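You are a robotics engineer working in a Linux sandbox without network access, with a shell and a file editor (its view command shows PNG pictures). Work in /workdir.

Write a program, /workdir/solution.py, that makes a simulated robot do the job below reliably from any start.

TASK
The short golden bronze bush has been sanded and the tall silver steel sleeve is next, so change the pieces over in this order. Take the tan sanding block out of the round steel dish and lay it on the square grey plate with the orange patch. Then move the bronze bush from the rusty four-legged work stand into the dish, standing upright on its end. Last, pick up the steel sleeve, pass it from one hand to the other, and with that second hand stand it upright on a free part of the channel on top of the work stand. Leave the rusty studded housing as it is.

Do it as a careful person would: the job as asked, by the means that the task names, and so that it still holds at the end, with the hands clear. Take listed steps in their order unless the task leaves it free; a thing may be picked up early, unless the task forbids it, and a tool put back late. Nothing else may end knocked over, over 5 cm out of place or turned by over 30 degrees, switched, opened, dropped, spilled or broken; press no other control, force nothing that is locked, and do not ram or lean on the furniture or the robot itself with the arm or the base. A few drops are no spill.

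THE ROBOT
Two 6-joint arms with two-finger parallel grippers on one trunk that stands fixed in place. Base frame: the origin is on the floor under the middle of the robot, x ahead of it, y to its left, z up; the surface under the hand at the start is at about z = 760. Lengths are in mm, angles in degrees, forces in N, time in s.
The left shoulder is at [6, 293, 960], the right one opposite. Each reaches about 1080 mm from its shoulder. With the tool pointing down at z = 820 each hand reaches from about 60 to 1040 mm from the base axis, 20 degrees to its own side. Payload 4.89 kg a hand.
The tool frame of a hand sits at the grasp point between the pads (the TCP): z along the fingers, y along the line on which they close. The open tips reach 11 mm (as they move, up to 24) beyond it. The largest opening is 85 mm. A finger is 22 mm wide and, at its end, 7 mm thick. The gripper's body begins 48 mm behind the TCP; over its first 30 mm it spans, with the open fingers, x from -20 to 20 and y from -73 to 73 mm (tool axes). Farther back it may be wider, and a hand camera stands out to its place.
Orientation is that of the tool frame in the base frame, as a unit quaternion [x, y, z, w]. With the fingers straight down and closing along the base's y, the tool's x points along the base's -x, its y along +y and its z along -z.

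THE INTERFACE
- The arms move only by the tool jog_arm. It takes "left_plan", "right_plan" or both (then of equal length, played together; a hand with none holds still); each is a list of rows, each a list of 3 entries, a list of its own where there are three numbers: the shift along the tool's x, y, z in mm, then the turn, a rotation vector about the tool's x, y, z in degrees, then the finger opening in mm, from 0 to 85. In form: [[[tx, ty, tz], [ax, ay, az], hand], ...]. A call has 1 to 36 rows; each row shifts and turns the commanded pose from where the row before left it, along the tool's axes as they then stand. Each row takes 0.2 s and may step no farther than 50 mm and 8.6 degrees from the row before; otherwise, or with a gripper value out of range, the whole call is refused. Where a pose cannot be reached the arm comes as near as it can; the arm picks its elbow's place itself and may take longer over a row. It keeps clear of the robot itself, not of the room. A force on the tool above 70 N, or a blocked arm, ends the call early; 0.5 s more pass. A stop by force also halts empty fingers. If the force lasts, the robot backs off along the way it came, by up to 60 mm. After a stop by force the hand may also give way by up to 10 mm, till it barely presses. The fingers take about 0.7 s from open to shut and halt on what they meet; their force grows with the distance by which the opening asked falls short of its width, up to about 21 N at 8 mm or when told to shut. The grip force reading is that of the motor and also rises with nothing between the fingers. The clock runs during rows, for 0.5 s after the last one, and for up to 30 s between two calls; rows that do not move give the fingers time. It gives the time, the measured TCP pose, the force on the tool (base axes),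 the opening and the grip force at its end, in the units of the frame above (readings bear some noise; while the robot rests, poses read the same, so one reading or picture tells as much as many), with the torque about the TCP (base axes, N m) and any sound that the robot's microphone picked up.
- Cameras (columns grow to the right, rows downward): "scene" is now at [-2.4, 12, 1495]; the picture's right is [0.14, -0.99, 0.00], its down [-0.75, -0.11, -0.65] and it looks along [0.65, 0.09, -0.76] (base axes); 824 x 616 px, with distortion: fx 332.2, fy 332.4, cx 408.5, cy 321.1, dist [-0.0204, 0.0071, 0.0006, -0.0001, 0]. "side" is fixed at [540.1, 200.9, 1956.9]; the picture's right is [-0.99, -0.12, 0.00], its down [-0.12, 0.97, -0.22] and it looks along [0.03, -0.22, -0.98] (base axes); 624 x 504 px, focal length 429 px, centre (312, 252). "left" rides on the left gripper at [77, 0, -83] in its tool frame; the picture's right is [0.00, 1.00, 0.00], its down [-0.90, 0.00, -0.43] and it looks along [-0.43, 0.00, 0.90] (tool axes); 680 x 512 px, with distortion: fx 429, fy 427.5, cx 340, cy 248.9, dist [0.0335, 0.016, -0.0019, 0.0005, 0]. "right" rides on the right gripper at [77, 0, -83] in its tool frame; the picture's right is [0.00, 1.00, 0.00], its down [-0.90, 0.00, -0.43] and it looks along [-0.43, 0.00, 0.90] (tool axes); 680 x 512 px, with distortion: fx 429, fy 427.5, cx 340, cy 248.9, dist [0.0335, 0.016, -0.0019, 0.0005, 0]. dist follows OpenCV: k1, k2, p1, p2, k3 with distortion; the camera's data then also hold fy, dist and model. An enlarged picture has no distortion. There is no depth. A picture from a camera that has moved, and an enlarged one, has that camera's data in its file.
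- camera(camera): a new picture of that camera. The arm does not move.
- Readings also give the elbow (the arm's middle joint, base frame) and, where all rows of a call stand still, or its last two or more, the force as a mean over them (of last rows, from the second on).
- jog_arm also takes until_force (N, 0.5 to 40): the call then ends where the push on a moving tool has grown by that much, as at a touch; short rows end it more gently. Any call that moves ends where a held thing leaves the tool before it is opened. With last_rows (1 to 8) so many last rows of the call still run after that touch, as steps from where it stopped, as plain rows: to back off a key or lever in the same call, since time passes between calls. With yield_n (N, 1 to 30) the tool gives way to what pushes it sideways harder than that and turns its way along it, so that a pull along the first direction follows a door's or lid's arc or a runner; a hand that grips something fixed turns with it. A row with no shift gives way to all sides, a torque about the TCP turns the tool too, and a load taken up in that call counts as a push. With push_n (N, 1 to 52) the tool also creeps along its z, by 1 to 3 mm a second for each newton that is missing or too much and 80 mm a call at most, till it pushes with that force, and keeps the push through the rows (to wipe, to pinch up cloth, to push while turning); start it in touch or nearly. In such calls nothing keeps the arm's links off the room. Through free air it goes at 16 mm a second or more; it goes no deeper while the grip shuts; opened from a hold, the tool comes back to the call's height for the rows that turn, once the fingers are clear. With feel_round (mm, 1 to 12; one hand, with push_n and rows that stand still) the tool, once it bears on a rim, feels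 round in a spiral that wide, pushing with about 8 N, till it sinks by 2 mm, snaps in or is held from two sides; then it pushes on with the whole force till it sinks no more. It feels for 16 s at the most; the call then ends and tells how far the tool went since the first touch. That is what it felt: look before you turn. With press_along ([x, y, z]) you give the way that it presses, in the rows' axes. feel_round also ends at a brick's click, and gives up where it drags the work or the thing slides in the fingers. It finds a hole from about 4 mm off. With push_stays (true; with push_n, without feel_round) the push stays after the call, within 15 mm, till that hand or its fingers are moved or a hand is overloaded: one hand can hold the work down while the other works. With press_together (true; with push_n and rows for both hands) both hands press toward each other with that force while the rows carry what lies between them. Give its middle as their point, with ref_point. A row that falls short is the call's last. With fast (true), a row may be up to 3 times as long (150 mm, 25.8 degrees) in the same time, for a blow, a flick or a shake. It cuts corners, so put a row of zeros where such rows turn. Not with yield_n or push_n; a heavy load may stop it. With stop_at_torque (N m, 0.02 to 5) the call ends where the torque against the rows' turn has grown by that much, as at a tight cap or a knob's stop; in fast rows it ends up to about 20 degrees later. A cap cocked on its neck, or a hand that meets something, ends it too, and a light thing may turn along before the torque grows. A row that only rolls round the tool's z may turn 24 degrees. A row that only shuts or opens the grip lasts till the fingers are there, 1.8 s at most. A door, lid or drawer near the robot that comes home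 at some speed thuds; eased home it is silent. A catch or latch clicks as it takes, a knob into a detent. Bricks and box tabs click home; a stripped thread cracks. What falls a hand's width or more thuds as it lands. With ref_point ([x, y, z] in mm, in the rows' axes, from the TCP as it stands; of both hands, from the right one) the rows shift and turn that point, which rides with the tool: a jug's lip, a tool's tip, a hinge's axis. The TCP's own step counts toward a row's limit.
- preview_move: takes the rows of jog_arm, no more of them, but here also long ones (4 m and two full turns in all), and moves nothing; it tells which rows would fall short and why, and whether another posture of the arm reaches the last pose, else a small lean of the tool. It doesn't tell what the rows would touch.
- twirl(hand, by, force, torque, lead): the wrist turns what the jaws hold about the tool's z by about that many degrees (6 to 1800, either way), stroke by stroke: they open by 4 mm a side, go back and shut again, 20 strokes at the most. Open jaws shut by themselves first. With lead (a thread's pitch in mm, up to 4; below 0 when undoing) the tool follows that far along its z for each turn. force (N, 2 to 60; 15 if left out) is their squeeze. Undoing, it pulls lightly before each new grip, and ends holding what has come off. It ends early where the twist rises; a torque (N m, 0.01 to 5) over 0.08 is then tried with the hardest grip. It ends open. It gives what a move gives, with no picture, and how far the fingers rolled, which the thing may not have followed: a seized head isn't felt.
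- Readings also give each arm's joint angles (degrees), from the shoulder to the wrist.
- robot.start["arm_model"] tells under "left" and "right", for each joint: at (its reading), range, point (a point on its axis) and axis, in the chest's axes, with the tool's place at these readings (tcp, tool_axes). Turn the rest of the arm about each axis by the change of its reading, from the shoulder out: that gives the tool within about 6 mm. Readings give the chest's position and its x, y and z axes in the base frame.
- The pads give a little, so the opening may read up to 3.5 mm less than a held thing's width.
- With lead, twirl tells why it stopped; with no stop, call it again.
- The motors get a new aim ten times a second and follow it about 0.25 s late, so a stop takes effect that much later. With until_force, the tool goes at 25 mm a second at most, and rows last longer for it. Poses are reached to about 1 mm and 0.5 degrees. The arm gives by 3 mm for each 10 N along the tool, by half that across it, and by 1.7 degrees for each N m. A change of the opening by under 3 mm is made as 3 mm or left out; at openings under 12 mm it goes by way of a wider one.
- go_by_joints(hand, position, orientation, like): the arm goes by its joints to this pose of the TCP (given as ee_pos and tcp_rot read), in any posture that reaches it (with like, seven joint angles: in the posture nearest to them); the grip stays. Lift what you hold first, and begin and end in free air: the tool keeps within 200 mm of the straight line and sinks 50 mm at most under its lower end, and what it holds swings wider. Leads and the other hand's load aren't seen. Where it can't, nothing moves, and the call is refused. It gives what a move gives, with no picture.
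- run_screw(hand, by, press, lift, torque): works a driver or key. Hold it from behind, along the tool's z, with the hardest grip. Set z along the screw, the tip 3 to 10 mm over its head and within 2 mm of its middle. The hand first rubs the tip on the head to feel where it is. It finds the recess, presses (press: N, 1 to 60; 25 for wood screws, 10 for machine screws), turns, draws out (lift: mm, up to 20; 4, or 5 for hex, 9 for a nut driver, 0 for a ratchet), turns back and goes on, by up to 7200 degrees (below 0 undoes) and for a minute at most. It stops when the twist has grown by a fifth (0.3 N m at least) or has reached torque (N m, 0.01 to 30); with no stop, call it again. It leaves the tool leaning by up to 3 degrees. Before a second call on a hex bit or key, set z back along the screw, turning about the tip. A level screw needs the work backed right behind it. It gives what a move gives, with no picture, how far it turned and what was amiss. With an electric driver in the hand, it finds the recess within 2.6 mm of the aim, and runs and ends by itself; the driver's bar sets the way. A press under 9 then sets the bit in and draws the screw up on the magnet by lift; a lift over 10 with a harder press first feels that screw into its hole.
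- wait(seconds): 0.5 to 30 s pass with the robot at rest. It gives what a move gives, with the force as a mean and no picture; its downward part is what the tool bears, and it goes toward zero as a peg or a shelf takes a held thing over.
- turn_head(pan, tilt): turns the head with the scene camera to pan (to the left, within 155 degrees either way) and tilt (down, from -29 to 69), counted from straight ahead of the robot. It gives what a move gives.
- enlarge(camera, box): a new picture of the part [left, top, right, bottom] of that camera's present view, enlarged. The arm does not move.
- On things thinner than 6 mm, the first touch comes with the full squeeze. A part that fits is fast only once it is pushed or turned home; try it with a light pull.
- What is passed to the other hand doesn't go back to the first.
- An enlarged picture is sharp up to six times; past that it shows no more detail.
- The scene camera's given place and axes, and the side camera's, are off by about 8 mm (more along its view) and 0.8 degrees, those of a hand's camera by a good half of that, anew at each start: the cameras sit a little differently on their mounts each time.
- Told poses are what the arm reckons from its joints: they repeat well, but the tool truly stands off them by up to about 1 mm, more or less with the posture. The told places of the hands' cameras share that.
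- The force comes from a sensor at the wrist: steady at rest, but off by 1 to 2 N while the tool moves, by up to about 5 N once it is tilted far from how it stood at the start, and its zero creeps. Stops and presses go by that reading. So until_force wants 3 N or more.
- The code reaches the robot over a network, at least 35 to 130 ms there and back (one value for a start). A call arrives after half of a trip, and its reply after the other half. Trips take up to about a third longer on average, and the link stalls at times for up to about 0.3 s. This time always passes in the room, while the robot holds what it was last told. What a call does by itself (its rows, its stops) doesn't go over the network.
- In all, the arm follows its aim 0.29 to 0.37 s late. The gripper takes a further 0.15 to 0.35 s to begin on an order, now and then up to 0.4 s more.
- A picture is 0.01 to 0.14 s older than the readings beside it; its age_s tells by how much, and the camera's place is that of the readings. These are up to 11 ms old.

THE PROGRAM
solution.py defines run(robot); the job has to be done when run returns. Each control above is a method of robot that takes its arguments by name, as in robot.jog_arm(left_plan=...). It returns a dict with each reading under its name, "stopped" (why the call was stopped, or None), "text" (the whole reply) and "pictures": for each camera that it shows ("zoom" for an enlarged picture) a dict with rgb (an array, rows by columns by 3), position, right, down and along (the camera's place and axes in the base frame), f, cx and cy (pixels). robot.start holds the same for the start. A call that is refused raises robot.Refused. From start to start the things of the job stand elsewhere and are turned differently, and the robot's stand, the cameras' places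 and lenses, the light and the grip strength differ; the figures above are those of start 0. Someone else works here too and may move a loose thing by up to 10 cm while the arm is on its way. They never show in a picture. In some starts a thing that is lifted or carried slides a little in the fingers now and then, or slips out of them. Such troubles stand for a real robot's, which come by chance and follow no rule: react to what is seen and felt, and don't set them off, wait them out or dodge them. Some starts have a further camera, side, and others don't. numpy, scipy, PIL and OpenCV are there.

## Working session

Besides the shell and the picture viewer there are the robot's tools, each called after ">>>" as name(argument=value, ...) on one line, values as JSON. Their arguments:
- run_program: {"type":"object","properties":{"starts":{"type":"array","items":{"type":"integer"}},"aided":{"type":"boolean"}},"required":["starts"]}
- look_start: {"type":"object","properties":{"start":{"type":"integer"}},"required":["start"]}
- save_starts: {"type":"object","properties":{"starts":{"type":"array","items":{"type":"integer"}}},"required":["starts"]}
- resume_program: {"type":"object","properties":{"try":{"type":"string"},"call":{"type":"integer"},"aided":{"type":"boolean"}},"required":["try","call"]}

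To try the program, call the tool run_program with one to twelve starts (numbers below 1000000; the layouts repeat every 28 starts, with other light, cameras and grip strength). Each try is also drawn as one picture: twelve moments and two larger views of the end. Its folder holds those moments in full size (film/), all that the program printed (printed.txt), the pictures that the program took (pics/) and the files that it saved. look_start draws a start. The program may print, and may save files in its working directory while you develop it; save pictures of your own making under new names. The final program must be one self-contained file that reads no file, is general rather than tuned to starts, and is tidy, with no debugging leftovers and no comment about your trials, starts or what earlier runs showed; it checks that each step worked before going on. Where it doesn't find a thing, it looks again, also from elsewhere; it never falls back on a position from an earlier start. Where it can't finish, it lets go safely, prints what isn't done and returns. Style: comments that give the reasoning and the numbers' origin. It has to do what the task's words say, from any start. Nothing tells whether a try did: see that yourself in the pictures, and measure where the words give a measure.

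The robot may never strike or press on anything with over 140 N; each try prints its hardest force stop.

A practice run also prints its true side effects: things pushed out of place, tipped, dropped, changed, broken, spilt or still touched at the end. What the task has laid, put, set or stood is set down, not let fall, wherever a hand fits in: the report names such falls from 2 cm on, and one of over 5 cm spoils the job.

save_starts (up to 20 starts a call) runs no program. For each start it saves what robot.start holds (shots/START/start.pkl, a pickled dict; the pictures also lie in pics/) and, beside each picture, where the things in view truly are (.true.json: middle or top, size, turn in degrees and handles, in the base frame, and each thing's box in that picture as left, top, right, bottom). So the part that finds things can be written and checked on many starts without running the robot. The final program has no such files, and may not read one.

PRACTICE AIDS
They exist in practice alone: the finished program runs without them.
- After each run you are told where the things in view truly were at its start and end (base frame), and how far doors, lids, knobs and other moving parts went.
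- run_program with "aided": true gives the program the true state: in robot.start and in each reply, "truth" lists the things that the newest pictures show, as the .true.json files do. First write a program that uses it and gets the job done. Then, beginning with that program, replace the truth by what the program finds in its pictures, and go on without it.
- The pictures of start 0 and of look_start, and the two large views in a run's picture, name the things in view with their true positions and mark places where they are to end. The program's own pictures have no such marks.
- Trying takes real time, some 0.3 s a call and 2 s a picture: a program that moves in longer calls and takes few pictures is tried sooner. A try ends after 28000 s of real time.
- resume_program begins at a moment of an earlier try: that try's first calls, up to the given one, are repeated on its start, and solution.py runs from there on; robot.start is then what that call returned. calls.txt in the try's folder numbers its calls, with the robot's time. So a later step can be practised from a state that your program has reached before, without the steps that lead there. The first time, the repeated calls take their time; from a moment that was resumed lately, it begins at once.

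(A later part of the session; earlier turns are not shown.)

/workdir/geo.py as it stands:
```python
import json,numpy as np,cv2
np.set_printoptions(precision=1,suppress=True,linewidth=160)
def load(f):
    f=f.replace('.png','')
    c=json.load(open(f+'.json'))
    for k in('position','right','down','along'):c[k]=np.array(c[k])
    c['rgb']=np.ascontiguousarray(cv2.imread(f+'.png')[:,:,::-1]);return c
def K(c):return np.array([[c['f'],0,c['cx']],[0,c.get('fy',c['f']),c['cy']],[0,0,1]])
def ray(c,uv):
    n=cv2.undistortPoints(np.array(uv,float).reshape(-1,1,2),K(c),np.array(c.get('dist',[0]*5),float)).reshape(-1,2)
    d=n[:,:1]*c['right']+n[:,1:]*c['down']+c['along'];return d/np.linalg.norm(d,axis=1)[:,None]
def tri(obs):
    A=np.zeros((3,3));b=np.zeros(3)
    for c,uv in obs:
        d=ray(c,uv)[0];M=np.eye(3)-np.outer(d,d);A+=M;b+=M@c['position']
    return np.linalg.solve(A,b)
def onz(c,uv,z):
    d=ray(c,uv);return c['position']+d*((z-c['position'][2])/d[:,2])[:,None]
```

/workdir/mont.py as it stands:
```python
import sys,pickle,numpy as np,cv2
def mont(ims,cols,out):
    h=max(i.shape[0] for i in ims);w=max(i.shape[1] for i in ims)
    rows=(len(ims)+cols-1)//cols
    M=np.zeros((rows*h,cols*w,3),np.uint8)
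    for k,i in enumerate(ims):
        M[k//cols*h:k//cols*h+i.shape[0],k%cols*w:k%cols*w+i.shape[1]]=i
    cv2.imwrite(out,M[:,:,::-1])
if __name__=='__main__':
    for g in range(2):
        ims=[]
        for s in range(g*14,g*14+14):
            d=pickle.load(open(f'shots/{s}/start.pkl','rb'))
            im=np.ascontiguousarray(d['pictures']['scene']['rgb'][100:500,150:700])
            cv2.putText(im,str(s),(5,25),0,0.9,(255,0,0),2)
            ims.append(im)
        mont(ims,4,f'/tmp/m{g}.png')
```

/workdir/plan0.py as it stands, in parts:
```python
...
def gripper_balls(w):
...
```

```bash
cd /workdir && cat solution.py && cat aid1_body.py && cat tab.py && cat mm.py && ls runs/010_start0 runs/010_start0/pics
```

```text
import numpy as np
from scipy.spatial.transform import Rotation as Rot
def tool(head,tilt):
    return Rot.from_euler('ZY',[head,-tilt],degrees=True).as_matrix()@np.diag([-1.,1,-1])
class Lost(Exception):pass
S={'left':(0,0),'right':(0,0),'wleft':85,'wright':85}
def move(robot,h,p,head=None,tilt=None,w=None,step=40,**kw):
    s=S['r']
    if w is None:w=S['w'+h]
    S['w'+h]=w
    p0=np.array(s[h+'_ee_pos']);R0=Rot.from_quat(s[h+'_tcp_rot']).as_matrix()
    a0=np.array(S[h],float);a1=np.array([a0[0] if head is None else head,a0[1] if tilt is None else tilt],float)
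    d=np.array(p)-p0
    n=int(max(np.linalg.norm(d)/step,np.linalg.norm(a1-a0)/7.5))+1
    rows=[];Rp=R0
    for k in range(1,n+1):
        Rk=tool(*(a0+(a1-a0)*k/n))
        rows.append([(Rp.T@d/n).tolist(),Rot.from_matrix(Rp.T@Rk).as_rotvec(degrees=True).tolist(),w]);Rp=Rk
    for i in range(0,n,36):
        r=robot.jog_arm(**{h+'_plan':rows[i:i+36]},**kw); S['r']=r
    S[h]=a1
    print(r['time_s'],h,np.round(p),r[h+'_ee_pos'],'w',r[h+'_gripper_width'],r[h+'_grasp_force'],'F',r[h+'_ft_force'],r[h+'_moment'],(r['stopped'] or '')[:70], r.get('sound',''))
    if r['stopped'] and 'left the tool' in r['stopped']:
        for k in range(3):
            see(robot,'scene');robot.wait(seconds=2)
        raise Lost
    return r
def run(robot):
    S['r']=robot.start
    robot.turn_head(pan=0,tilt=45)
    move(robot,'left',[450,420,1230])
    for p,hd,t in [([640,-130,1180],-30,-20),([560,-170,1180],30,-20),([620,-210,1180],90,-20)]:
        move(robot,'right',p,hd,t); robot.camera(camera='right')
    move(robot,'right',[400,-280,1230],0,0)
    robot.camera(camera='scene')
    r=robot.enlarge(camera='scene',box=[206,154,618,462])
    c=[t['centre'] for t in r['truth'] if t['name']=='bronze bush'][0]
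    for p,hd,t in [([660,240,1180],30,-20),([580,280,1180],-30,-20),([660,320,1180],-90,-20)]:
        move(robot,'left',p,hd,t); robot.camera(camera='left')
    for d,hd,t in [([-130,10,190],0,15),([-100,-30,170],0,20),([-85,30,160],0,20)]:
        move(robot,'left',np.array(c)+d,hd,t); robot.camera(camera='left')
def grip(pt,h,t,fw):return np.array(pt,float)-fw*tool(h,t)[:,2]
T={}
def see(robot,cam):
    r=robot.camera(camera=cam)
    for t in r['truth'] if isinstance(r['truth'],list) else r['truth']['things']:
        n=t['name'];c=np.array(t.get('centre',t.get('top')))
        if n in ('sanding block','bronze bush','shaft sleeve','motor base plate','steel parts dish','studded suction housing'):
            if n not in T or np.abs(c-T[n]['c']).max()>1.5: print('   SEE',cam,n,c,t['yaw'],t.get('tilt'),'rel',np.round(c-pos(cam),0) if cam!='scene' else '')
        T[n]=dict(t,c=c)
def pos(h):return np.array(S['r'][h+'_ee_pos'])
def fingers(robot,h,w):
    S['w'+h]=w
    r=robot.jog_arm(**{h+'_plan':[[[0,0,0],[0,0,0],w]]*2});S['r']=r
    print(r['time_s'],h,'fingers',r[h+'_ee_pos'],r[h+'_gripper_width'],r[h+'_grasp_force'],r[h+'_ft_force'],r['stopped'])
def run(robot):
    S['r']=robot.start
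    up=np.array([0,0,1.])
    move(robot,'left',[450,380,1230]);see(robot,'scene');see(robot,'left')
    b=T['sanding block']['c']
    move(robot,'right',[b[0],b[1],1000],90);see(robot,'right');see(robot,'scene')
    b=T['sanding block']['c']
    move(robot,'right',[b[0],b[1],870],90,w=78);see(robot,'right')
    b=T['sanding block']['c']
    move(robot,'right',[b[0],b[1],870],90,w=78)
    move(robot,'right',[b[0],b[1],803],step=5,until_force=8);see(robot,'right')
    fingers(robot,'right',0)
    move(robot,'right',[b[0],b[1],900],step=20);see(robot,'right')
    p=T['motor base plate']['c']
    move(robot,'right',[p[0],p[1],900],step=30);see(robot,'right');see(robot,'scene')
    p=T['motor base plate']['c']
    move(robot,'right',[p[0],p[1],830],step=30);see(robot,'right')
    r=move(robot,'right',[p[0],p[1],785],step=2,until_force=4)
    fingers(robot,'right',80)
    move(robot,'right',[p[0],p[1],950]);see(robot,'right')
    move(robot,'right',[420,-250,1150],0,w=85);see(robot,'scene')
    c=T['bronze bush']['c']
    move(robot,'left',c+[-110,0,170],5,20);see(robot,'left')
    c=T['bronze bush']['c'];g=grip(c+11*up,0,35,8)
    move(robot,'left',g+[-10,0,80],0,35,w=66);see(robot,'left')
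    c=T['bronze bush']['c'];g=grip(c+11*up,0,35,8);home=c.copy()
    move(robot,'left',g+40*up)
    move(robot,'left',g,step=4,until_force=8);see(robot,'left')
    fingers(robot,'left',0)
    move(robot,'left',g+70*up,step=15);see(robot,'left');see(robot,'scene')
    d=T['nut dish']['c'];s=T['shaft sleeve']['c']
    hd=max((-90,-45,0,45),key=lambda h:np.linalg.norm(d[:2]-100*tool(h,90)[:2,2]-s[:2])-abs(h+20)*.1)
    g=grip(d+36*up,hd,35,8)
    move(robot,'left',[g[0],g[1],1070],hd,step=30);see(robot,'left')
    move(robot,'left',g+90*up,step=30);see(robot,'left');see(robot,'scene')
    move(robot,'left',g+25*up,step=20);see(robot,'left')
    move(robot,'left',g-20*up,step=2,until_force=4)
    fingers(robot,'left',75)
    move(robot,'left',g+200*up);see(robot,'left')
    move(robot,'left',[450,450,1200],0,0,w=85);see(robot,'scene')
    s=T['shaft sleeve']['c'];hd=60
    g=grip(s+58*up,hd,45,6)
    move(robot,'right',g+170*up-[30,50,0],hd,30);see(robot,'right')
    s=T['shaft sleeve']['c'];g=grip(s+58*up,hd,45,6)
    move(robot,'right',g+70*up,hd,45);see(robot,'right')
    s=T['shaft sleeve']['c'];g=grip(s+58*up,hd,45,6)
    move(robot,'right',g+70*up,hd,45)
    move(robot,'right',g,step=5,until_force=8);see(robot,'right')
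    fingers(robot,'right',0)
    move(robot,'right',g+140*up,step=15);see(robot,'right')
    m=np.array([580,140,985.])
    move(robot,'right',(pos('right')+grip(m+58*up,85,45,6))/2,72,45,step=25);see(robot,'right')
    move(robot,'right',grip(m+58*up,85,45,6),85,45,step=25);see(robot,'right');see(robot,'scene')
    m=T['shaft sleeve']['c'];g=grip(m+7*up,-50,70,6);back=-tool(-50,70)[:,2]
    move(robot,'left',g+150*back,-50,70);see(robot,'left')
    move(robot,'left',g+70*back);see(robot,'left')
    move(robot,'left',g,step=5,until_force=8);see(robot,'left');see(robot,'scene')
    fingers(robot,'left',0)
    fingers(robot,'right',85)
    move(robot,'right',pos('right')-120*tool(85,45)[:,2],step=25);see(robot,'right');see(robot,'left')
    move(robot,'right',[420,-250,1150],0,0);see(robot,'scene')
    g=grip(home+67*up,10,70,6)
    move(robot,'left',[g[0]-200,g[1],g[2]+90],10,step=25);see(robot,'left')
    move(robot,'left',g+90*up,step=25);see(robot,'left');see(robot,'scene')
    move(robot,'left',g+25*up,step=15);see(robot,'left')
    move(robot,'left',g-20*up,step=2,until_force=4);see(robot,'left')
    fingers(robot,'left',85)
    move(robot,'left',pos('left')-130*tool(10,70)[:,2],step=20);see(robot,'left')
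    move(robot,'left',[500,380,1230],0,0);see(robot,'scene')
import json,glob,pickle,os
for s in sorted(int(x) for x in os.listdir('shots')):
    th={}
    for f in glob.glob(f'shots/{s}/pics/*.true.json'):
        for t in json.load(open(f))['things']: th[t['name']]=t
    d=pickle.load(open(f'shots/{s}/start.pkl','rb'))
    print(s, len(d['pictures']), d['left_ee_pos'], d['right_ee_pos'], d['head pan, tilt'])
    o=[]
    for n in sorted(th):
        t=th[n]; o.append(f"{n.split()[-1]} {[int(v) for v in t.get('centre',t.get('top',[]))]} {[int(v) for v in t.get('size',[])]} {t.get('yaw')}" if 'size' in t else str(t))
    print('   ',' | '.join(o))
import sys,cv2,numpy as np
from mont import mont
out=sys.argv[1];cols=int(sys.argv[2]);sc=float(sys.argv[3])
ims=[]
for f in sys.argv[4:]:
    im=cv2.imread(f)[:,:,::-1]
    im=np.ascontiguousarray(cv2.resize(im,None,fx=sc,fy=sc,interpolation=cv2.INTER_AREA if sc<1 else cv2.INTER_CUBIC))
    cv2.putText(im,'/'.join(f.split('/')[-3::2])[:-4],(3,14),0,0.45,(0,255,0),1)
    ims.append(im)
mont(ims,cols,out)
runs/010_start0:
calls.txt
film
film.png
pics
printed.txt
solution.py

runs/010_start0/pics:
000_left.json
000_left.png
000_right.json
000_right.png
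000_scene.json
000_scene.png
000_side.json
000_side.png
005_right.json
005_right.png
007_right.json
007_right.png
010_right.json
010_right.png
012_scene.json
012_scene.png
013_zoom.json
013_zoom.png
015_left.json
015_left.png
018_left.json
018_left.png
020_left.json
020_left.png
023_left.json
023_left.png
025_left.json
025_left.png
027_left.json
027_left.png
```

```bash
cd /workdir && P=runs/010_start8/pics && python mm.py pics/m1.png 4 0.7 $P/012_scene.png $P/013_zoom.png $P/005_right.png $P/007_right.png $P/010_right.png $P/015_left.png $P/018_left.png $P/020_left.png $P/023_left.png $P/025_left.png $P/027_left.png $P/000_scene.png && cat mont.py
```

```text
import sys,pickle,numpy as np,cv2
def mont(ims,cols,out):
    h=max(i.shape[0] for i in ims);w=max(i.shape[1] for i in ims)
    rows=(len(ims)+cols-1)//cols
    M=np.zeros((rows*h,cols*w,3),np.uint8)
    for k,i in enumerate(ims):
        M[k//cols*h:k//cols*h+i.shape[0],k%cols*w:k%cols*w+i.shape[1]]=i
    cv2.imwrite(out,M[:,:,::-1])
if __name__=='__main__':
    for g in range(2):
        ims=[]
        for s in range(g*14,g*14+14):
            d=pickle.load(open(f'shots/{s}/start.pkl','rb'))
            im=np.ascontiguousarray(d['pictures']['scene']['rgb'][100:500,150:700])
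            cv2.putText(im,str(s),(5,25),0,0.9,(255,0,0),2)
            ims.append(im)
        mont(ims,4,f'/tmp/m{g}.png')
```

View /workdir/pics/m1.png

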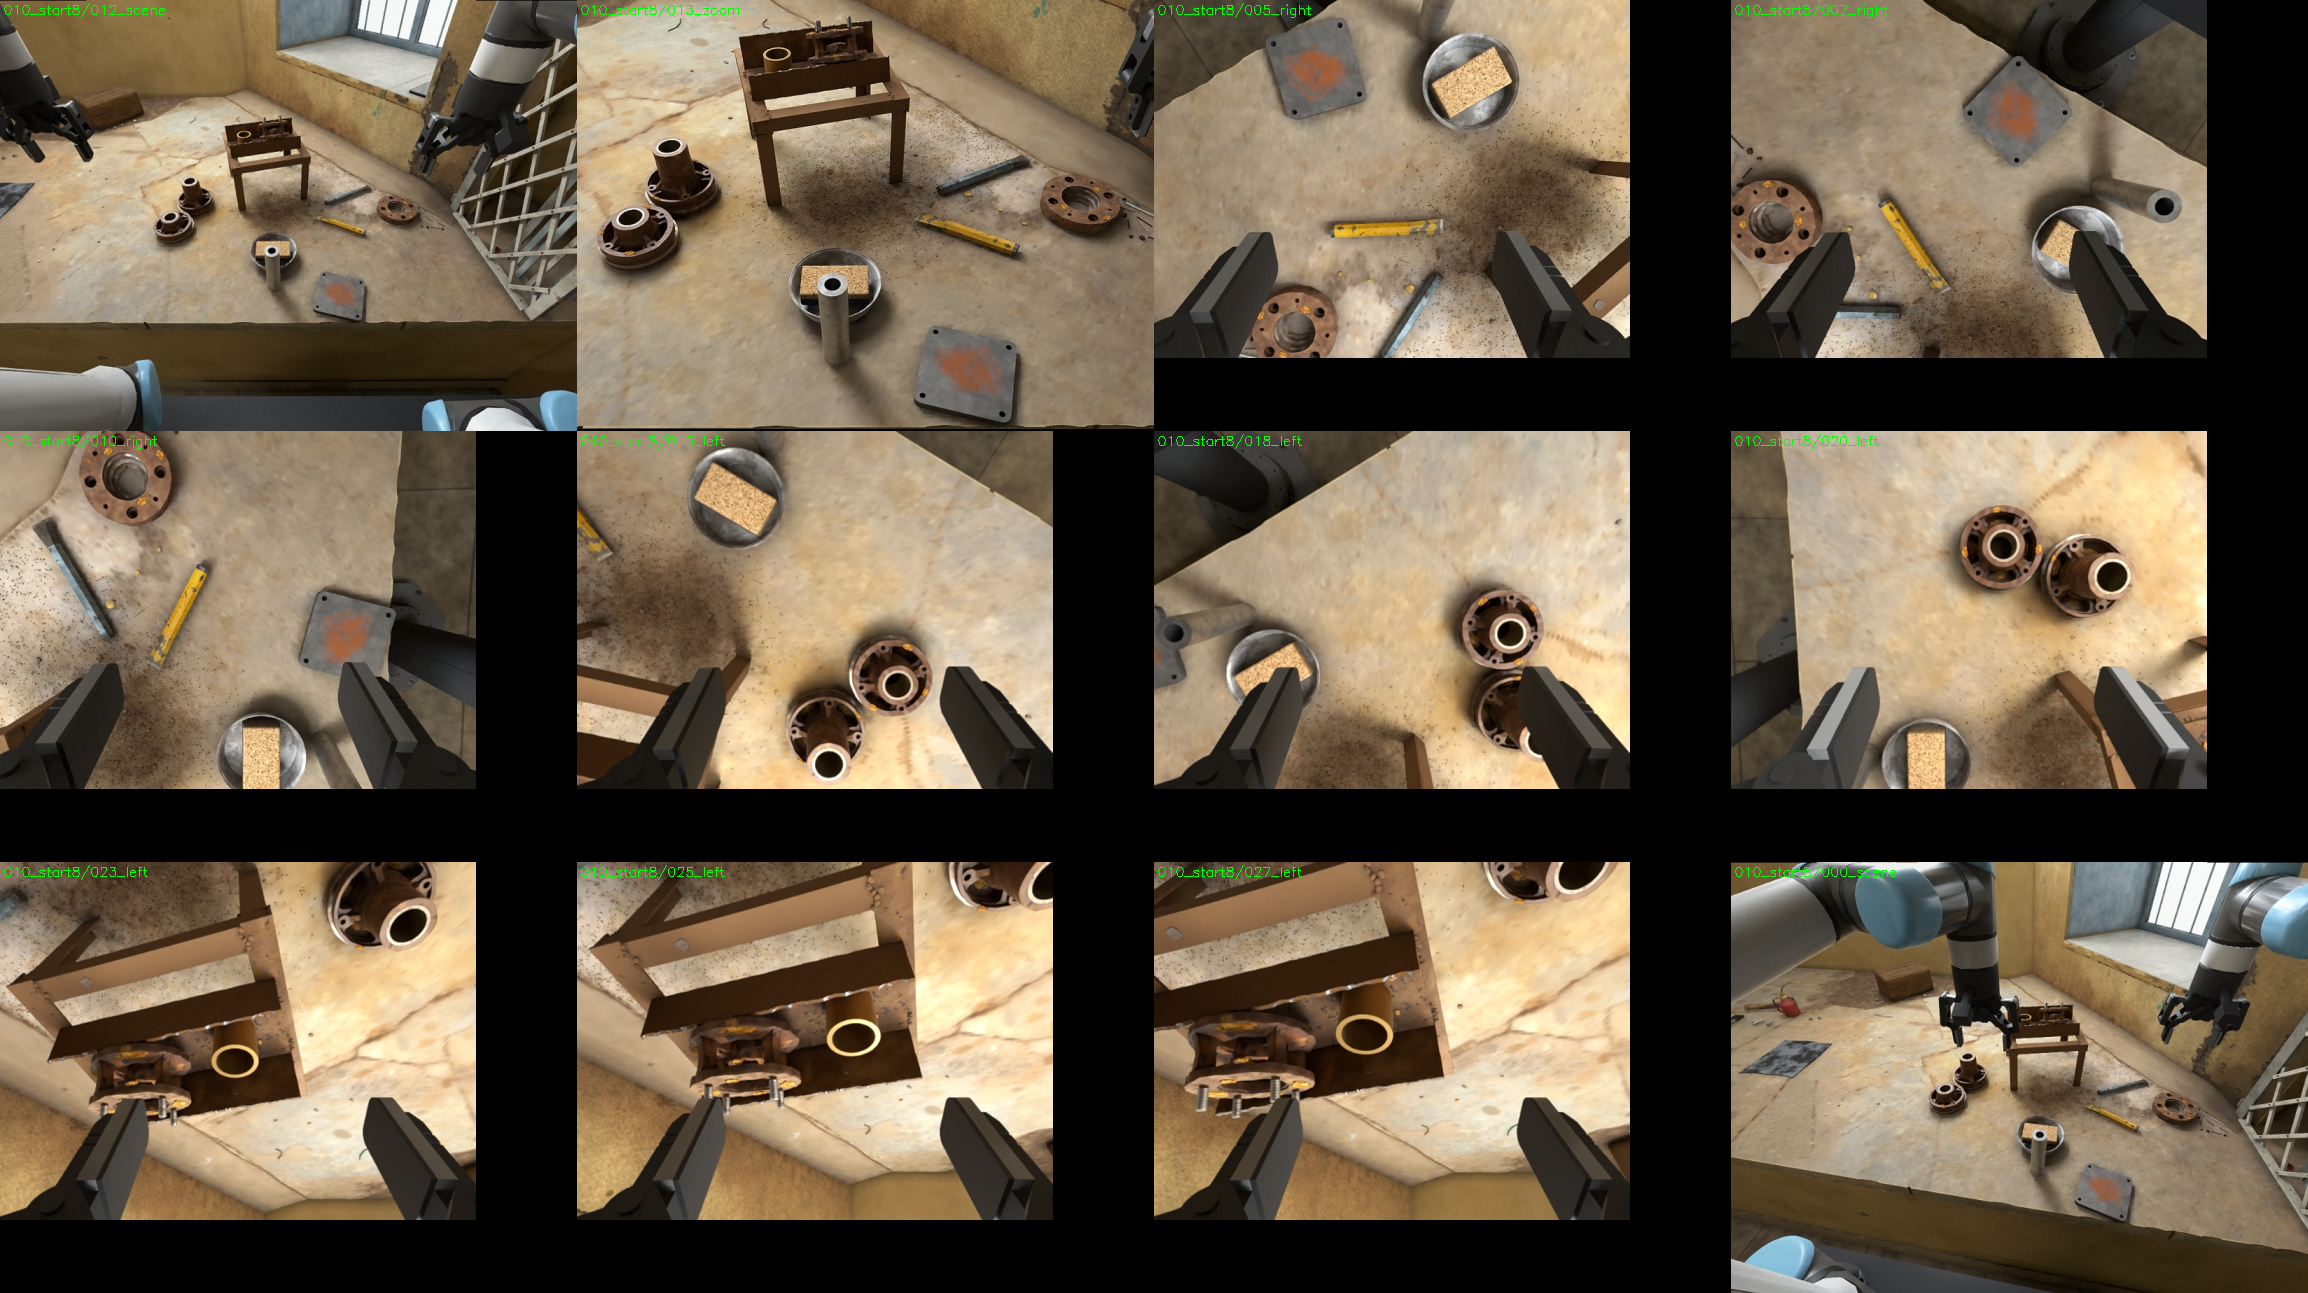

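```bash
cd /workdir && python - <<'E'
import json,glob,pickle,os
for s in range(28):
    th={}
    for f in glob.glob(f'shots/{s}/pics/*.true.json'):
        for t in json.load(open(f))['things']: th[t['name']]=t
    if s==0:
        for n,t in th.items(): print({k:v for k,v in t.items() if k!='box'})
    d=pickle.load(open(f'shots/{s}/start.pkl','rb'))
    o=[]
    for n in ['nut dish','sanding block','motor base plate','shaft sleeve','bronze bush']:
        t=th.get(n)
        o.append(f"{n.split()[-1]} {[int(v) for v in t.get('centre',t.get('top'))][:2]} {t.get('yaw')}" if t else '-')
    print(s,' | '.join(o), [int(v) for v in d['left_ee_pos']],[int(v) for v in d['right_ee_pos']])
E
cat runs/010_start0/pics/013_zoom.json; echo; cat runs/010_start0/pics/012_scene.json
```

```text
{'name': 'sanding block', 'centre': [580.0, 0.0, 793.0], 'size': [110.0, 62.0, 30.0], 'yaw': -90.0, 'tilt': 0, 'foot_top_z': [778.0, 808.0]}
{'name': 'motor base plate', 'centre': [506.0, -276.0, 767.0], 'size': [136.0, 136.0, 14.0], 'yaw': -103.0, 'tilt': 0, 'foot_top_z': [760.0, 774.0]}
{'name': 'bronze bush', 'centre': [933.0, 107.0, 990.0], 'size': [49.0, 49.0, 50.0], 'yaw': -90.0, 'tilt': 0, 'foot_top_z': [965.0, 1015.0]}
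{'name': 'nut dish', 'top': [580.0, 0.0, 774.0], 'size': [94.0, 94.0], 'yaw': -90.0}
{'name': 'shaft sleeve', 'centre': [464.0, 401.0, 845.0], 'size': [40.0, 40.0, 170.0], 'yaw': 177.0, 'tilt': 0, 'foot_top_z': [760.0, 930.0]}
{'name': 'work stand channel', 'top': [951.0, 40.0, 965.0], 'size': [244.0, 101.0], 'yaw': -75.0}
0 dish [580, 0] -90.0 | block [580, 0] -90.0 | plate [506, -276] -103.0 | sleeve [464, 401] 177.0 | bush [933, 107] -90.0 [358, 148, 1288] [445, -162, 1227]
1 dish [580, 100] -90.0 | block [580, 100] -90.0 | plate [556, -262] -80.0 | sleeve [471, 292] 112.0 | bush [933, 207] -90.0 [500, 252, 1241] [447, -155, 1231]
2 dish [580, 50] -90.0 | block [580, 50] -90.0 | plate [542, -311] 72.0 | sleeve [489, 174] -63.0 | bush [933, 157] -90.0 [362, 138, 1264] [519, -212, 1192]
3 dish [630, 0] -90.0 | block [630, 0] -90.0 | plate [507, -355] -169.0 | sleeve [445, 135] -20.0 | bush [983, 107] -90.0 [371, 109, 1255] [520, -207, 1208]
4 dish [580, 50] -90.0 | block [580, 50] -90.0 | plate [476, -184] -91.0 | sleeve [407, 135] -87.0 | bush [933, 157] -90.0 [484, 282, 1199] [519, -208, 1195]
5 dish [580, 100] -90.0 | block [580, 100] -90.0 | plate [506, -276] -105.0 | sleeve [486, 427] 167.0 | bush [933, 207] -90.0 [499, 254, 1242] [451, -145, 1212]
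6 dish [580, 0] -90.0 | block [580, 0] -90.0 | plate [409, -79] -83.0 | sleeve [442, 369] -19.0 | bush [933, 107] -90.0 [444, 165, 1211] [455, -131, 1198]
7 dish [580, 50] -90.0 | block [580, 50] -90.0 | plate [546, -125] 85.0 | sleeve [422, 207] -175.0 | bush [933, 157] -90.0 [426, 205, 1257] [359, -146, 1292]
8 dish [580, 50] -90.0 | block [580, 50] -90.0 | plate [432, -148] 165.0 | sleeve [468, 45] -83.0 | bush [933, 157] -90.0 [444, 166, 1212] [553, -246, 1193]
9 dish [580, 50] -90.0 | block [580, 50] -90.0 | plate [415, -198] -164.0 | sleeve [745, 210] -139.0 | bush [933, 157] -90.0 [513, 225, 1208] [351, -164, 1280]
10 dish [580, 0] -90.0 | block [580, 0] -90.0 | plate [511, -328] -118.0 | sleeve [404, 348] 88.0 | bush [933, 107] -90.0 [371, 115, 1274] [412, -234, 1273]
11 dish [530, 100] -90.0 | block [530, 100] -90.0 | plate [434, -333] 86.0 | sleeve [484, 263] 75.0 | bush [883, 207] -90.0 [356, 153, 1293] [434, -188, 1255]
12 dish [580, 100] -90.0 | block [580, 100] -90.0 | plate [452, -200] 131.0 | sleeve [443, 209] 121.0 | bush [933, 207] -90.0 [415, 227, 1286] [438, -180, 1220]
13 dish [530, 100] -90.0 | block [530, 100] -90.0 | plate [490, -184] 78.0 | sleeve [502, 366] 49.0 | bush [883, 207] -90.0 [477, 292, 1201] [438, -180, 1265]
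14 dish [530, 50] -90.0 | block [530, 50] -90.0 | plate [432, -234] 113.0 | sleeve [584, 178] 133.0 | bush [883, 157] -90.0 [516, 216, 1203] [441, -173, 1233]
15 dish [580, 100] -90.0 | block [580, 100] -90.0 | plate [565, -263] -9.0 | sleeve [532, 406] -103.0 | bush [933, 207] -90.0 [425, 209, 1242] [431, -196, 1258]
16 dish [580, 50] -90.0 | block [580, 50] -90.0 | plate [515, -257] -42.0 | sleeve [411, 209] 90.0 | bush [933, 157] -90.0 [351, 165, 1282] [425, -209, 1258]
17 dish [580, 0] -90.0 | block [580, 0] -90.0 | plate [464, -360] 59.0 | sleeve [391, 130] 109.0 | bush [933, 107] -90.0 [434, 191, 1253] [496, -260, 1222]
18 dish [580, 0] -90.0 | block [580, 0] -90.0 | plate [443, -315] -106.0 | sleeve [405, 143] -65.0 | bush [933, 107] -90.0 [376, 94, 1289] [489, -273, 1212]
19 dish [580, 0] -90.0 | block [580, 0] -90.0 | plate [462, -341] 173.0 | sleeve [571, 214] 99.0 | bush [933, 107] -90.0 [368, 121, 1264] [480, -289, 1251]
20 dish [530, 50] -90.0 | block [530, 50] -90.0 | plate [466, -277] -43.0 | sleeve [515, 354] 108.0 | bush [883, 157] -90.0 [433, 193, 1233] [370, -116, 1274]
21 dish [580, 100] -90.0 | block [580, 100] -90.0 | plate [517, -249] 174.0 | sleeve [503, 387] -105.0 | bush [933, 207] -90.0 [405, 246, 1295] [440, -174, 1261]
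22 dish [530, 50] -90.0 | block [530, 50] -90.0 | plate [491, -270] -71.0 | sleeve [454, 337] 30.0 | bush [883, 157] -90.0 [426, 208, 1241] [371, -112, 1281]
23 dish [580, 0] -90.0 | block [580, 0] -90.0 | plate [424, -187] 11.0 | sleeve [725, 11] 10.0 | bush [933, 107] -90.0 [367, 124, 1259] [429, -202, 1256]
24 dish [580, 0] -90.0 | block [580, 0] -90.0 | plate [444, -402] -92.0 | sleeve [533, 422] -11.0 | bush [933, 107] -90.0 [358, 149, 1270] [538, -277, 1198]
25 dish [530, 0] -90.0 | block [530, 0] -90.0 | plate [412, -441] -108.0 | sleeve [668, -1] 168.0 | bush [883, 107] -90.0 [447, 156, 1228] [492, -267, 1209]
26 dish [530, 100] -90.0 | block [530, 100] -90.0 | plate [437, -248] -25.0 | sleeve [464, 409] 45.0 | bush [883, 207] -90.0 [356, 153, 1299] [372, -107, 1263]
27 dish [630, 0] -90.0 | block [630, 0] -90.0 | plate [477, -397] -38.0 | sleeve [496, 286] -56.0 | bush [983, 107] -90.0 [449, 151, 1201] [513, -224, 1208]
{"position": [2.7, 0.1, 1501.5], "right": [0.0008, -1.0, 0.0], "down": [-0.7076, -0.0006, -0.7066], "along": [0.7066, 0.0006, -0.7076], "f": 654.8, "cx": 404.8, "cy": 333.1, "age_s": 0.093}
{"position": [2.7, 0.1, 1501.5], "right": [0.0008, -1.0, 0.0], "down": [-0.7076, -0.0006, -0.7066], "along": [0.7066, 0.0006, -0.7076], "f": 332.2, "cx": 408.5, "cy": 321.1, "fy": 332.4, "dist": [-0.0204, 0.0071, 0.0006, -0.0001, 0], "model": "radial", "age_s": 0.104}
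```

```bash
cd /workdir && python - <<'E'
import json,glob,pickle,os
import numpy as np
for s in range(0,28,2):
    d=pickle.load(open(f'shots/{s}/start.pkl','rb'))
    print(s,[(k,p['rgb'].shape[:2],round(p['f']),p.get('model'),np.round(p.get('dist',[0])[:2],2).tolist()) for k,p in d['pictures'].items() if k in('scene','left')], d['pictures']['scene']['position'], d['chest position'])
print(d.keys()); print(d['pictures']['left'].keys()); print(d['arm_model']['left'])
E
cat runs/010_start8/calls.txt | head -30; cat runs/010_start8/pics/023_left.json
```

```text
0 [('scene', (616, 824), 332, 'radial', [-0.02, 0.01]), ('left', (512, 680), 429, 'radial', [0.03, 0.02])] [  -2.4   12.  1495. ] [0.0, -0.0, 960.0]
2 [('scene', (616, 824), 342, 'radial', [-0.02, 0.01]), ('left', (512, 680), 429, 'radial', [0.03, 0.02])] [  -5.9  -29.3 1496.3] [0.0, 0.1, 960.1]
4 [('scene', (616, 824), 348, 'radial', [-0.02, 0.01]), ('left', (512, 680), 429, 'radial', [0.03, 0.02])] [-1.1000e+00 -2.6700e+01  1.5022e+03] [-0.2, -0.0, 960.3]
6 [('scene', (616, 824), 381, 'radial', [-0.02, 0.01]), ('left', (512, 680), 429, 'radial', [0.03, 0.02])] [   3.6   10.5 1504.4] [-0.1, 0.0, 960.1]
8 [('scene', (616, 824), 406, 'radial', [-0.02, 0.01]), ('left', (512, 680), 429, 'radial', [0.03, 0.02])] [   4.8   15.9 1507.9] [-0.0, -0.0, 959.8]
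10 [('scene', (616, 824), 367, 'radial', [-0.02, 0.01]), ('left', (512, 680), 429, 'radial', [0.03, 0.02])] [3.0000e-01 9.7000e+00 1.4988e+03] [0.1, -0.1, 959.9]
12 [('scene', (616, 824), 327, 'radial', [-0.02, 0.01]), ('left', (512, 680), 429, 'radial', [0.03, 0.02])] [   4.9  -25.8 1512.7] [-0.1, -0.1, 960.1]
14 [('scene', (616, 824), 448, 'radial', [-0.02, 0.01]), ('left', (512, 680), 429, 'radial', [0.03, 0.02])] [   3.5  -15.2 1505.3] [0.1, -0.1, 960.0]
16 [('scene', (616, 824), 396, 'radial', [-0.02, 0.01]), ('left', (512, 680), 429, 'radial', [0.03, 0.02])] [   4.2    4.3 1504.2] [0.0, -0.0, 960.0]
18 [('scene', (616, 824), 328, 'radial', [-0.02, 0.01]), ('left', (512, 680), 429, 'radial', [0.03, 0.02])] [ -14.   -28.9 1486.4] [0.1, -0.0, 960.0]
20 [('scene', (616, 824), 371, 'radial', [-0.02, 0.01]), ('left', (512, 680), 429, 'radial', [0.03, 0.02])] [1.0000e+00 5.7000e+00 1.4992e+03] [-0.1, -0.2, 960.1]
22 [('scene', (616, 824), 445, 'radial', [-0.02, 0.01]), ('left', (512, 680), 429, 'radial', [0.03, 0.02])] [   2.1    5.9 1500.9] [-0.3, -0.0, 959.9]
24 [('scene', (616, 824), 331, 'radial', [-0.02, 0.01]), ('left', (512, 680), 429, 'radial', [0.03, 0.02])] [   7.2  -13.3 1511.8] [0.1, -0.1, 960.0]
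26 [('scene', (616, 824), 451, 'radial', [-0.02, 0.01]), ('left', (512, 680), 429, 'radial', [0.03, 0.02])] [-7.0000e-01  1.7000e+00  1.4964e+03] [-0.3, -0.3, 959.9]
dict_keys(['stopped', 'text', 'time_s', 'left_ee_pos', 'left_tcp_rot', 'left_ft_force', 'left_moment', 'left_gripper_width', 'left_grasp_force', 'left_joint angles', 'left_elbow', 'right_ee_pos', 'right_tcp_rot', 'right_ft_force', 'right_moment', 'right_gripper_width', 'right_grasp_force', 'right_joint angles', 'right_elbow', 'chest position', 'chest axes', 'head pan, tilt', 'pictures', 'arm_model'])
dict_keys(['position', 'right', 'down', 'along', 'f', 'cx', 'cy', 'fy', 'dist', 'model', 'age_s', 'rgb'])
{'at': [22.33, -10.96, 0.0, 76.27, 65.29, 90.02, 22.36], 'range': [[-170.0, 170.0], [-95.0, 112.0], [0.0, 0.0], [2.0, 164.0], [-66.0, 273.0], [-170.0, 170.0], [-175.0, 175.0]], 'point': [[60.0, 420.0, 0.0], [7.6, 292.4, 0.0], [7.6, 292.4, 0.0], [-17.4, 444.2, 417.2], [312.0, 308.9, 581.0], [263.8, 191.4, 581.0], [356.3, 153.5, 480.9]], 'axis': [[0.0, 0.0, -1.0], [0.38, 0.925, 0.0], [0.0, 0.0, 0.0], [0.38, 0.925, 0.0], [-0.38, -0.925, 0.0], [0.925, -0.38, -0.0003], [0.0002, -0.0004, 1.0]], 'slides': [False, False, False, False, False, False, False], 'tcp': [356.2, 153.5, 338.9], 'tool_axes': [[-1.0, -0.0004, 0.0002], [-0.0004, 1.0, 0.0004], [-0.0002, 0.0004, -1.0]]}
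1 1.3 s turn_head
2 3.5 s jog_arm
3 5.3 s jog_arm
4 5.4 s camera
5 8.1 s jog_arm
6 8.2 s camera
7 10.8 s jog_arm
8 10.9 s camera
9 14.3 s jog_arm
10 14.5 s camera
11 14.6 s enlarge
12 17.2 s jog_arm
13 17.3 s camera
14 19.9 s jog_arm
15 20.1 s camera
16 22.7 s jog_arm
17 22.8 s camera
18 26.2 s jog_arm
19 26.4 s camera
20 27.6 s jog_arm
21 27.7 s camera
22 28.9 s jog_arm
23 29.1 s camera
{"position": [706.8, 167.4, 1240.6], "right": [0.0032, 1.0, -0.0006], "down": [0.7575, -0.0021, 0.6528], "along": [0.6528, -0.0025, -0.7575], "f": 429.0, "cx": 340.0, "cy": 248.9, "fy": 427.5, "dist": [0.0335, 0.016, -0.0019, 0.0005, 0], "model": "radial", "age_s": 0.116}
```

```bash
mkdir -p /workdir/src && cd /workdir && cat > src/a_head.py <<'E'
import itertools

import cv2
import numpy as np
from scipy.optimize import least_squares, minimize
from scipy.spatial import cKDTree
from scipy.spatial.transform import Rotation

UP = np.array([0.0, 0.0, 1.0])
BENCH = 760.0
AREA = (280.0, -760.0, 1160.0, 680.0)

def unit(v):
    return v / np.maximum(np.linalg.norm(v, axis=-1, keepdims=True), 1e-9)
E
cat > src/b_view.py <<'E'


class View:
    def __init__(self, picture, mount, robot_balls=()):
        self.matrix = np.array([[picture["f"], 0, picture["cx"] - 0.5],
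                                [0, picture.get("fy", picture["f"]), picture["cy"] - 0.5],
                                [0, 0, 1.0]])
        rgb = np.ascontiguousarray(picture["rgb"], np.uint8)
        self.free = np.ones(rgb.shape[:2], np.uint8)
        if picture.get("dist") is not None:
            dist = np.array(picture["dist"], float)
            rgb, self.free = (cv2.undistort(image, self.matrix, dist) for image in (rgb, self.free))
        self.told = (np.array(picture["position"], float),
                     np.array([picture[k] for k in ("right", "down", "along")], float).T)
        self.correct(mount)
        for ball in robot_balls:
            (u, v), depth = self.project(ball[:3])
            if depth > ball[3] and max(abs(u), abs(v)) < 5000:
                size = 1.2 * picture["f"] * ball[3] / depth + 4
                cv2.circle(self.free, (int(u), int(v)), int(size), 0, -1)
        self.free = cv2.erode(self.free, np.ones((5, 5), np.uint8), borderValue=0)
        self.rgb = rgb
        self.log = np.log(rgb.astype(np.float32) + 12)

    def correct(self, mount):
        position, axes = self.told
        self.position = position + axes @ mount[:3]
        self.axes = axes @ Rotation.from_rotvec(mount[3:], degrees=True).as_matrix()

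    def project(self, points):
        q = (points - self.position) @ (self.axes @ self.matrix.T)
        return q[..., :2] / np.maximum(q[..., 2:], 1.0), q[..., 2]

    def on_level(self, pixels, z):
        rays = np.c_[pixels, np.ones(len(pixels))] @ np.linalg.inv(self.matrix).T @ self.axes.T
        return self.position + rays * ((z - self.position[2]) / rays[:, 2:])

    def flatten(self, image, z, cell):
        corner = np.array([AREA[0], AREA[1], z]) - self.position
        warp = self.matrix @ self.axes.T @ np.c_[[cell, 0, 0], [0, cell, 0], corner]
        size = int((AREA[2] - AREA[0]) / cell), int((AREA[3] - AREA[1]) / cell)
        return cv2.warpPerspective(image, warp, size, flags=cv2.INTER_LINEAR | cv2.WARP_INVERSE_MAP)

    def texture(self, fine, coarse):
        grey = self.log.mean(axis=2)
        band = cv2.GaussianBlur(grey, (0, 0), fine) - cv2.GaussianBlur(grey, (0, 0), coarse)
        return band / np.sqrt(cv2.GaussianBlur(band * band, (0, 0), coarse) + 0.004 ** 2) * self.free


def bench_matches(views):
    cell, half, reach = 1.5, 16, 22
    maps = [(v.flatten(v.texture(1.0, 5.0), BENCH, cell), v.flatten(v.free, BENCH, cell)) for v in views]
    found = []
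    for i, j in itertools.combinations(range(len(views)), 2):
        if np.linalg.norm(views[i].told[0] - views[j].told[0]) < 20:
            continue
        both = cv2.erode(maps[i][1] & maps[j][1], np.ones((2 * half + 9,) * 2, np.uint8))
        edge, pairs = half + reach, []
        for r, c in edge + 2 * half * np.argwhere(both[edge:-edge:2 * half, edge:-edge:2 * half]):
            s = cv2.matchTemplate(maps[j][0][r - edge:r + edge, c - edge:c + edge],
                                  maps[i][0][r - half:r + half, c - half:c + half], cv2.TM_CCOEFF_NORMED)
            _, best, _, (u, v) = cv2.minMaxLoc(s)
            if best > 0.5 and 0 < min(u, v) and max(u, v) < 2 * reach:
                shift = [k - reach + (a - b) / (2 * (a + b - 2 * best) - 1e-9)
                         for k, a, b in ((u, s[v, u - 1], s[v, u + 1]), (v, s[v - 1, u], s[v + 1, u]))]
                pairs.append([(c, r), np.add((c, r), shift)])
        if pairs:
            spots = np.insert(np.array(pairs) * cell + AREA[:2], 2, BENCH, axis=2)
            found.append((i, j, views[i].project(spots[:, 0])[0], views[j].project(spots[:, 1])[0]))
    return found


def calibrate(views, cameras):
    names = sorted(set(cameras))
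    spread = np.concatenate([[8] * 3 + [0.8] * 3 if n == "scene" else [4] * 3 + [0.45] * 3 for n in names] + [[1.5]])
    x = np.zeros(len(spread))

    def misfit(x):
        for view, name in zip(views, cameras):
            view.correct(x[6 * names.index(name):][:6])
        gaps = [(views[i].on_level(a, BENCH + x[-1]) - views[j].on_level(b, BENCH + x[-1]))[:, :2].ravel()
                for i, j, a, b in matches]
        return np.concatenate(gaps + [np.repeat(0.3 * x / spread, 40)])

    for scales in ((6.0, 2.0), (1.0, 0.5)):
        matches = bench_matches(views)
        for scale in scales:
            x = least_squares(misfit, x, loss="cauchy", f_scale=scale, x_scale=spread).x
        gaps = np.abs(misfit(x)[:-40 * len(x)])
    return {n: x[6 * k:6 * k + 6] for k, n in enumerate(names)}, BENCH + x[-1], gaps
E
cat > t_common.py <<'E'
import glob,json,time,sys,re
import numpy as np,cv2
np.set_printoptions(precision=1,suppress=True,linewidth=170)
G={}
for f in sorted(glob.glob('/workdir/src/*.py')): exec(compile(open(f).read(),f,'exec'),G)
globals().update({k:v for k,v in G.items() if not k.startswith('__')})
from geo import load
from mont import mont
import plan0
def own_balls(p,w=85):
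    # the hand's own balls from the told camera pose
    A=np.array([p['right'],p['down'],p['along']]).T
    C=np.array([[0,1,0],[-.9027,0,-.4303],[-.4303,0,.9027]]).T
    R=A@C.T;t=p['position']-R@[77,0,-83]
    B=plan0.gripper_balls(w)[:-2];return np.c_[t+B[:,:3]@R.T,B[:,3]]
def pic(f,mounts={},w=85):
    p=load(f);cam=f.split('_')[-1].replace('.png','').replace('zoom','scene')
    v=View(p,mounts.get(cam,np.zeros(6)),own_balls(p,w) if cam in('left','right') else ());v.cam=cam;v.name=f;return v
def truth(s):
    th={}
    for f in glob.glob(f'/workdir/shots/{s%28}/pics/*.true.json'):
        for t in json.load(open(f))['things']: th[t['name'].split()[-1]]=dict(t,c=np.array(t.get('centre',t.get('top'))))
    return th
E
cat > t_cal.py <<'E'
from t_common import *
import pickle
M={}
for s in(0,3,8,11,23):
    fs=[f for f in sorted(glob.glob(f'runs/010_start{s}/pics/*.png')) if '000_' not in f]
    V=[pic(f) for f in fs];t=time.time()
    m,z,g=calibrate(V,[v.cam for v in V]);M[s]=m
    print(s,round(time.time()-t,1),'z',round(z,1),len(g)//2,np.median(g).round(2),(g<1).mean().round(2),{k:np.round(x,2).tolist() for k,x in m.items()})
pickle.dump(M,open('mounts.pkl','wb'))
E
python t_cal.py
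```

```text
0 2.1 z 760.6 2079 0.44 0.7 {'left': [2.68, 1.67, 4.05, -0.47, -0.02, -0.31], 'right': [3.03, -1.26, -4.85, 0.18, 0.01, 0.59], 'scene': [1.23, 11.25, 5.26, 0.35, -0.28, -0.76]}
3 2.1 z 762.4 1994 0.38 0.74 {'left': [0.4, 0.61, -10.64, 0.18, -0.34, 0.15], 'right': [0.43, -2.75, -2.0, 0.45, 0.18, 0.02], 'scene': [-0.53, -1.98, -0.57, -0.96, 0.27, -0.12]}
8 2.1 z 759.4 2058 0.46 0.73 {'left': [-7.26, -2.53, 0.17, -0.01, 0.29, 0.25], 'right': [2.88, -0.8, 0.06, 0.12, -0.08, 0.36], 'scene': [-4.39, 6.49, -9.66, -0.22, -0.24, 0.31]}
11 2.1 z 761.3 2154 0.38 0.72 {'left': [-1.2, -3.51, -10.36, 0.38, 0.01, 0.44], 'right': [1.56, 0.73, 8.27, -0.2, 0.37, 0.41], 'scene': [2.42, -2.01, 1.55, 0.15, 0.34, -0.28]}
23 2.3 z 757.1 2086 0.4 0.72 {'left': [-3.46, -2.05, -6.04, 0.3, -0.17, 0.63], 'right': [-3.39, -1.88, 3.59, 0.21, -0.34, -0.13], 'scene': [-0.16, -0.1, -6.82, 0.59, -0.35, 0.57]}
```

```bash
cd /workdir && python - <<'E'
import re
s=open('src/b_view.py').read()
s=s.replace(' for n in names] + [[1.5]])',' for n in names])').replace('BENCH + x[-1])','BENCH)').replace(', BENCH + x[-1], gaps',', gaps')
s+='''

def stereo_cloud(views):
    cell, window = 2.5, (7, 7)
    textures = [np.dstack([v.texture(1.2, 4.0), v.free.astype(np.float32)]) for v in views]
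    levels = np.arange(BENCH, BENCH + 345, 4.0)
    best = height = floor = None
    for k, z in enumerate(levels):
        total = power = count = 0
        for view, texture in zip(views, textures):
            flat, seen = cv2.split(view.flatten(texture, z, cell))
            total, power, count = total + flat, power + flat * flat, count + seen
        count = cv2.erode(count, np.ones(window))
        power = cv2.blur(power, window)
        agree = (cv2.blur(total * total, window) - power) / (np.maximum(count - 1, 1) * (power + 0.05 * count + 1e-3))
        agree = np.where(count > 1.9, agree - 0.55 / np.sqrt(np.maximum(count * (count - 1) / 2, 1)), -1)
        if best is None:
            best, height = agree, np.full(agree.shape, z, np.float32)
        height[agree > best] = z
        best = np.maximum(best, agree)
    return best, height
'''
open('src/b_view.py','w').write(s)
E
sed -i 's/m,z,g=/m,g=/; s/,.z.,round(z,1)//' t_cal.py && python t_cal.py && cat > t_st.py <<'E'
from t_common import *
import pickle
M=pickle.load(open('mounts.pkl','rb'));ims=[]
print({tuple(truth(s)['bush']['foot_top_z']) for s in range(28) if 'bush' in truth(s)},{truth(s)['channel']['yaw'] for s in range(28) if 'channel' in truth(s)})
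for s in(0,8,11):
    fs=[f for f in sorted(glob.glob(f'runs/010_start{s}/pics/*.png')) if '000_' not in f and 'scene' not in f]
    V=[pic(f,M[s]) for f in fs];t=time.time()
    b,h=stereo_cloud(V);print(time.time()-t)
    im=cv2.applyColorMap(np.clip((h-760)/340*255,0,255).astype(np.uint8),cv2.COLORMAP_TURBO)[:,:,::-1].copy();im[b<0.3]=255
    ims.append(np.ascontiguousarray(im.transpose(1,0,2)[::-1,::-1]))
mont([cv2.resize(i,None,fx=1.4,fy=1.4,interpolation=0) for i in ims],2,'pics/m1.png')
E
python t_st.py
```

```text
0 1.9 2082 0.43 0.7 {'left': [2.38, 1.43, 4.53, -0.49, 0.01, -0.3], 'right': [3.1, -1.23, -4.17, 0.19, -0.0, 0.59], 'scene': [1.63, 12.23, 5.85, 0.38, -0.3, -0.76]}
3 2.0 1999 0.38 0.72 {'left': [0.11, 0.41, -8.47, 0.18, -0.31, 0.15], 'right': [0.29, -3.0, 0.25, 0.45, 0.19, 0.02], 'scene': [-0.64, 0.92, 1.09, -0.89, 0.27, -0.12]}
8 2.0 2067 0.44 0.73 {'left': [-7.09, -2.32, -0.29, -0.0, 0.28, 0.26], 'right': [2.86, -0.73, -0.53, 0.12, -0.08, 0.35], 'scene': [-4.33, 5.49, -10.09, -0.25, -0.24, 0.31]}
11 2.1 2155 0.38 0.72 {'left': [-2.01, -3.48, -9.64, 0.41, 0.09, 0.43], 'right': [1.3, 0.53, 9.56, -0.2, 0.4, 0.41], 'scene': [3.49, -0.52, 2.32, 0.19, 0.29, -0.27]}
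23 2.2 2104 0.43 0.7 {'left': [-2.66, -1.93, -8.32, 0.28, -0.25, 0.65], 'right': [-3.43, -1.68, 0.71, 0.21, -0.33, -0.13], 'scene': [-1.18, -3.01, -8.61, 0.54, -0.29, 0.57]}
{(965.0, 1015.0)} {-75.0}
2.8973701000213623
2.9885916709899902
3.0053234100341797
```

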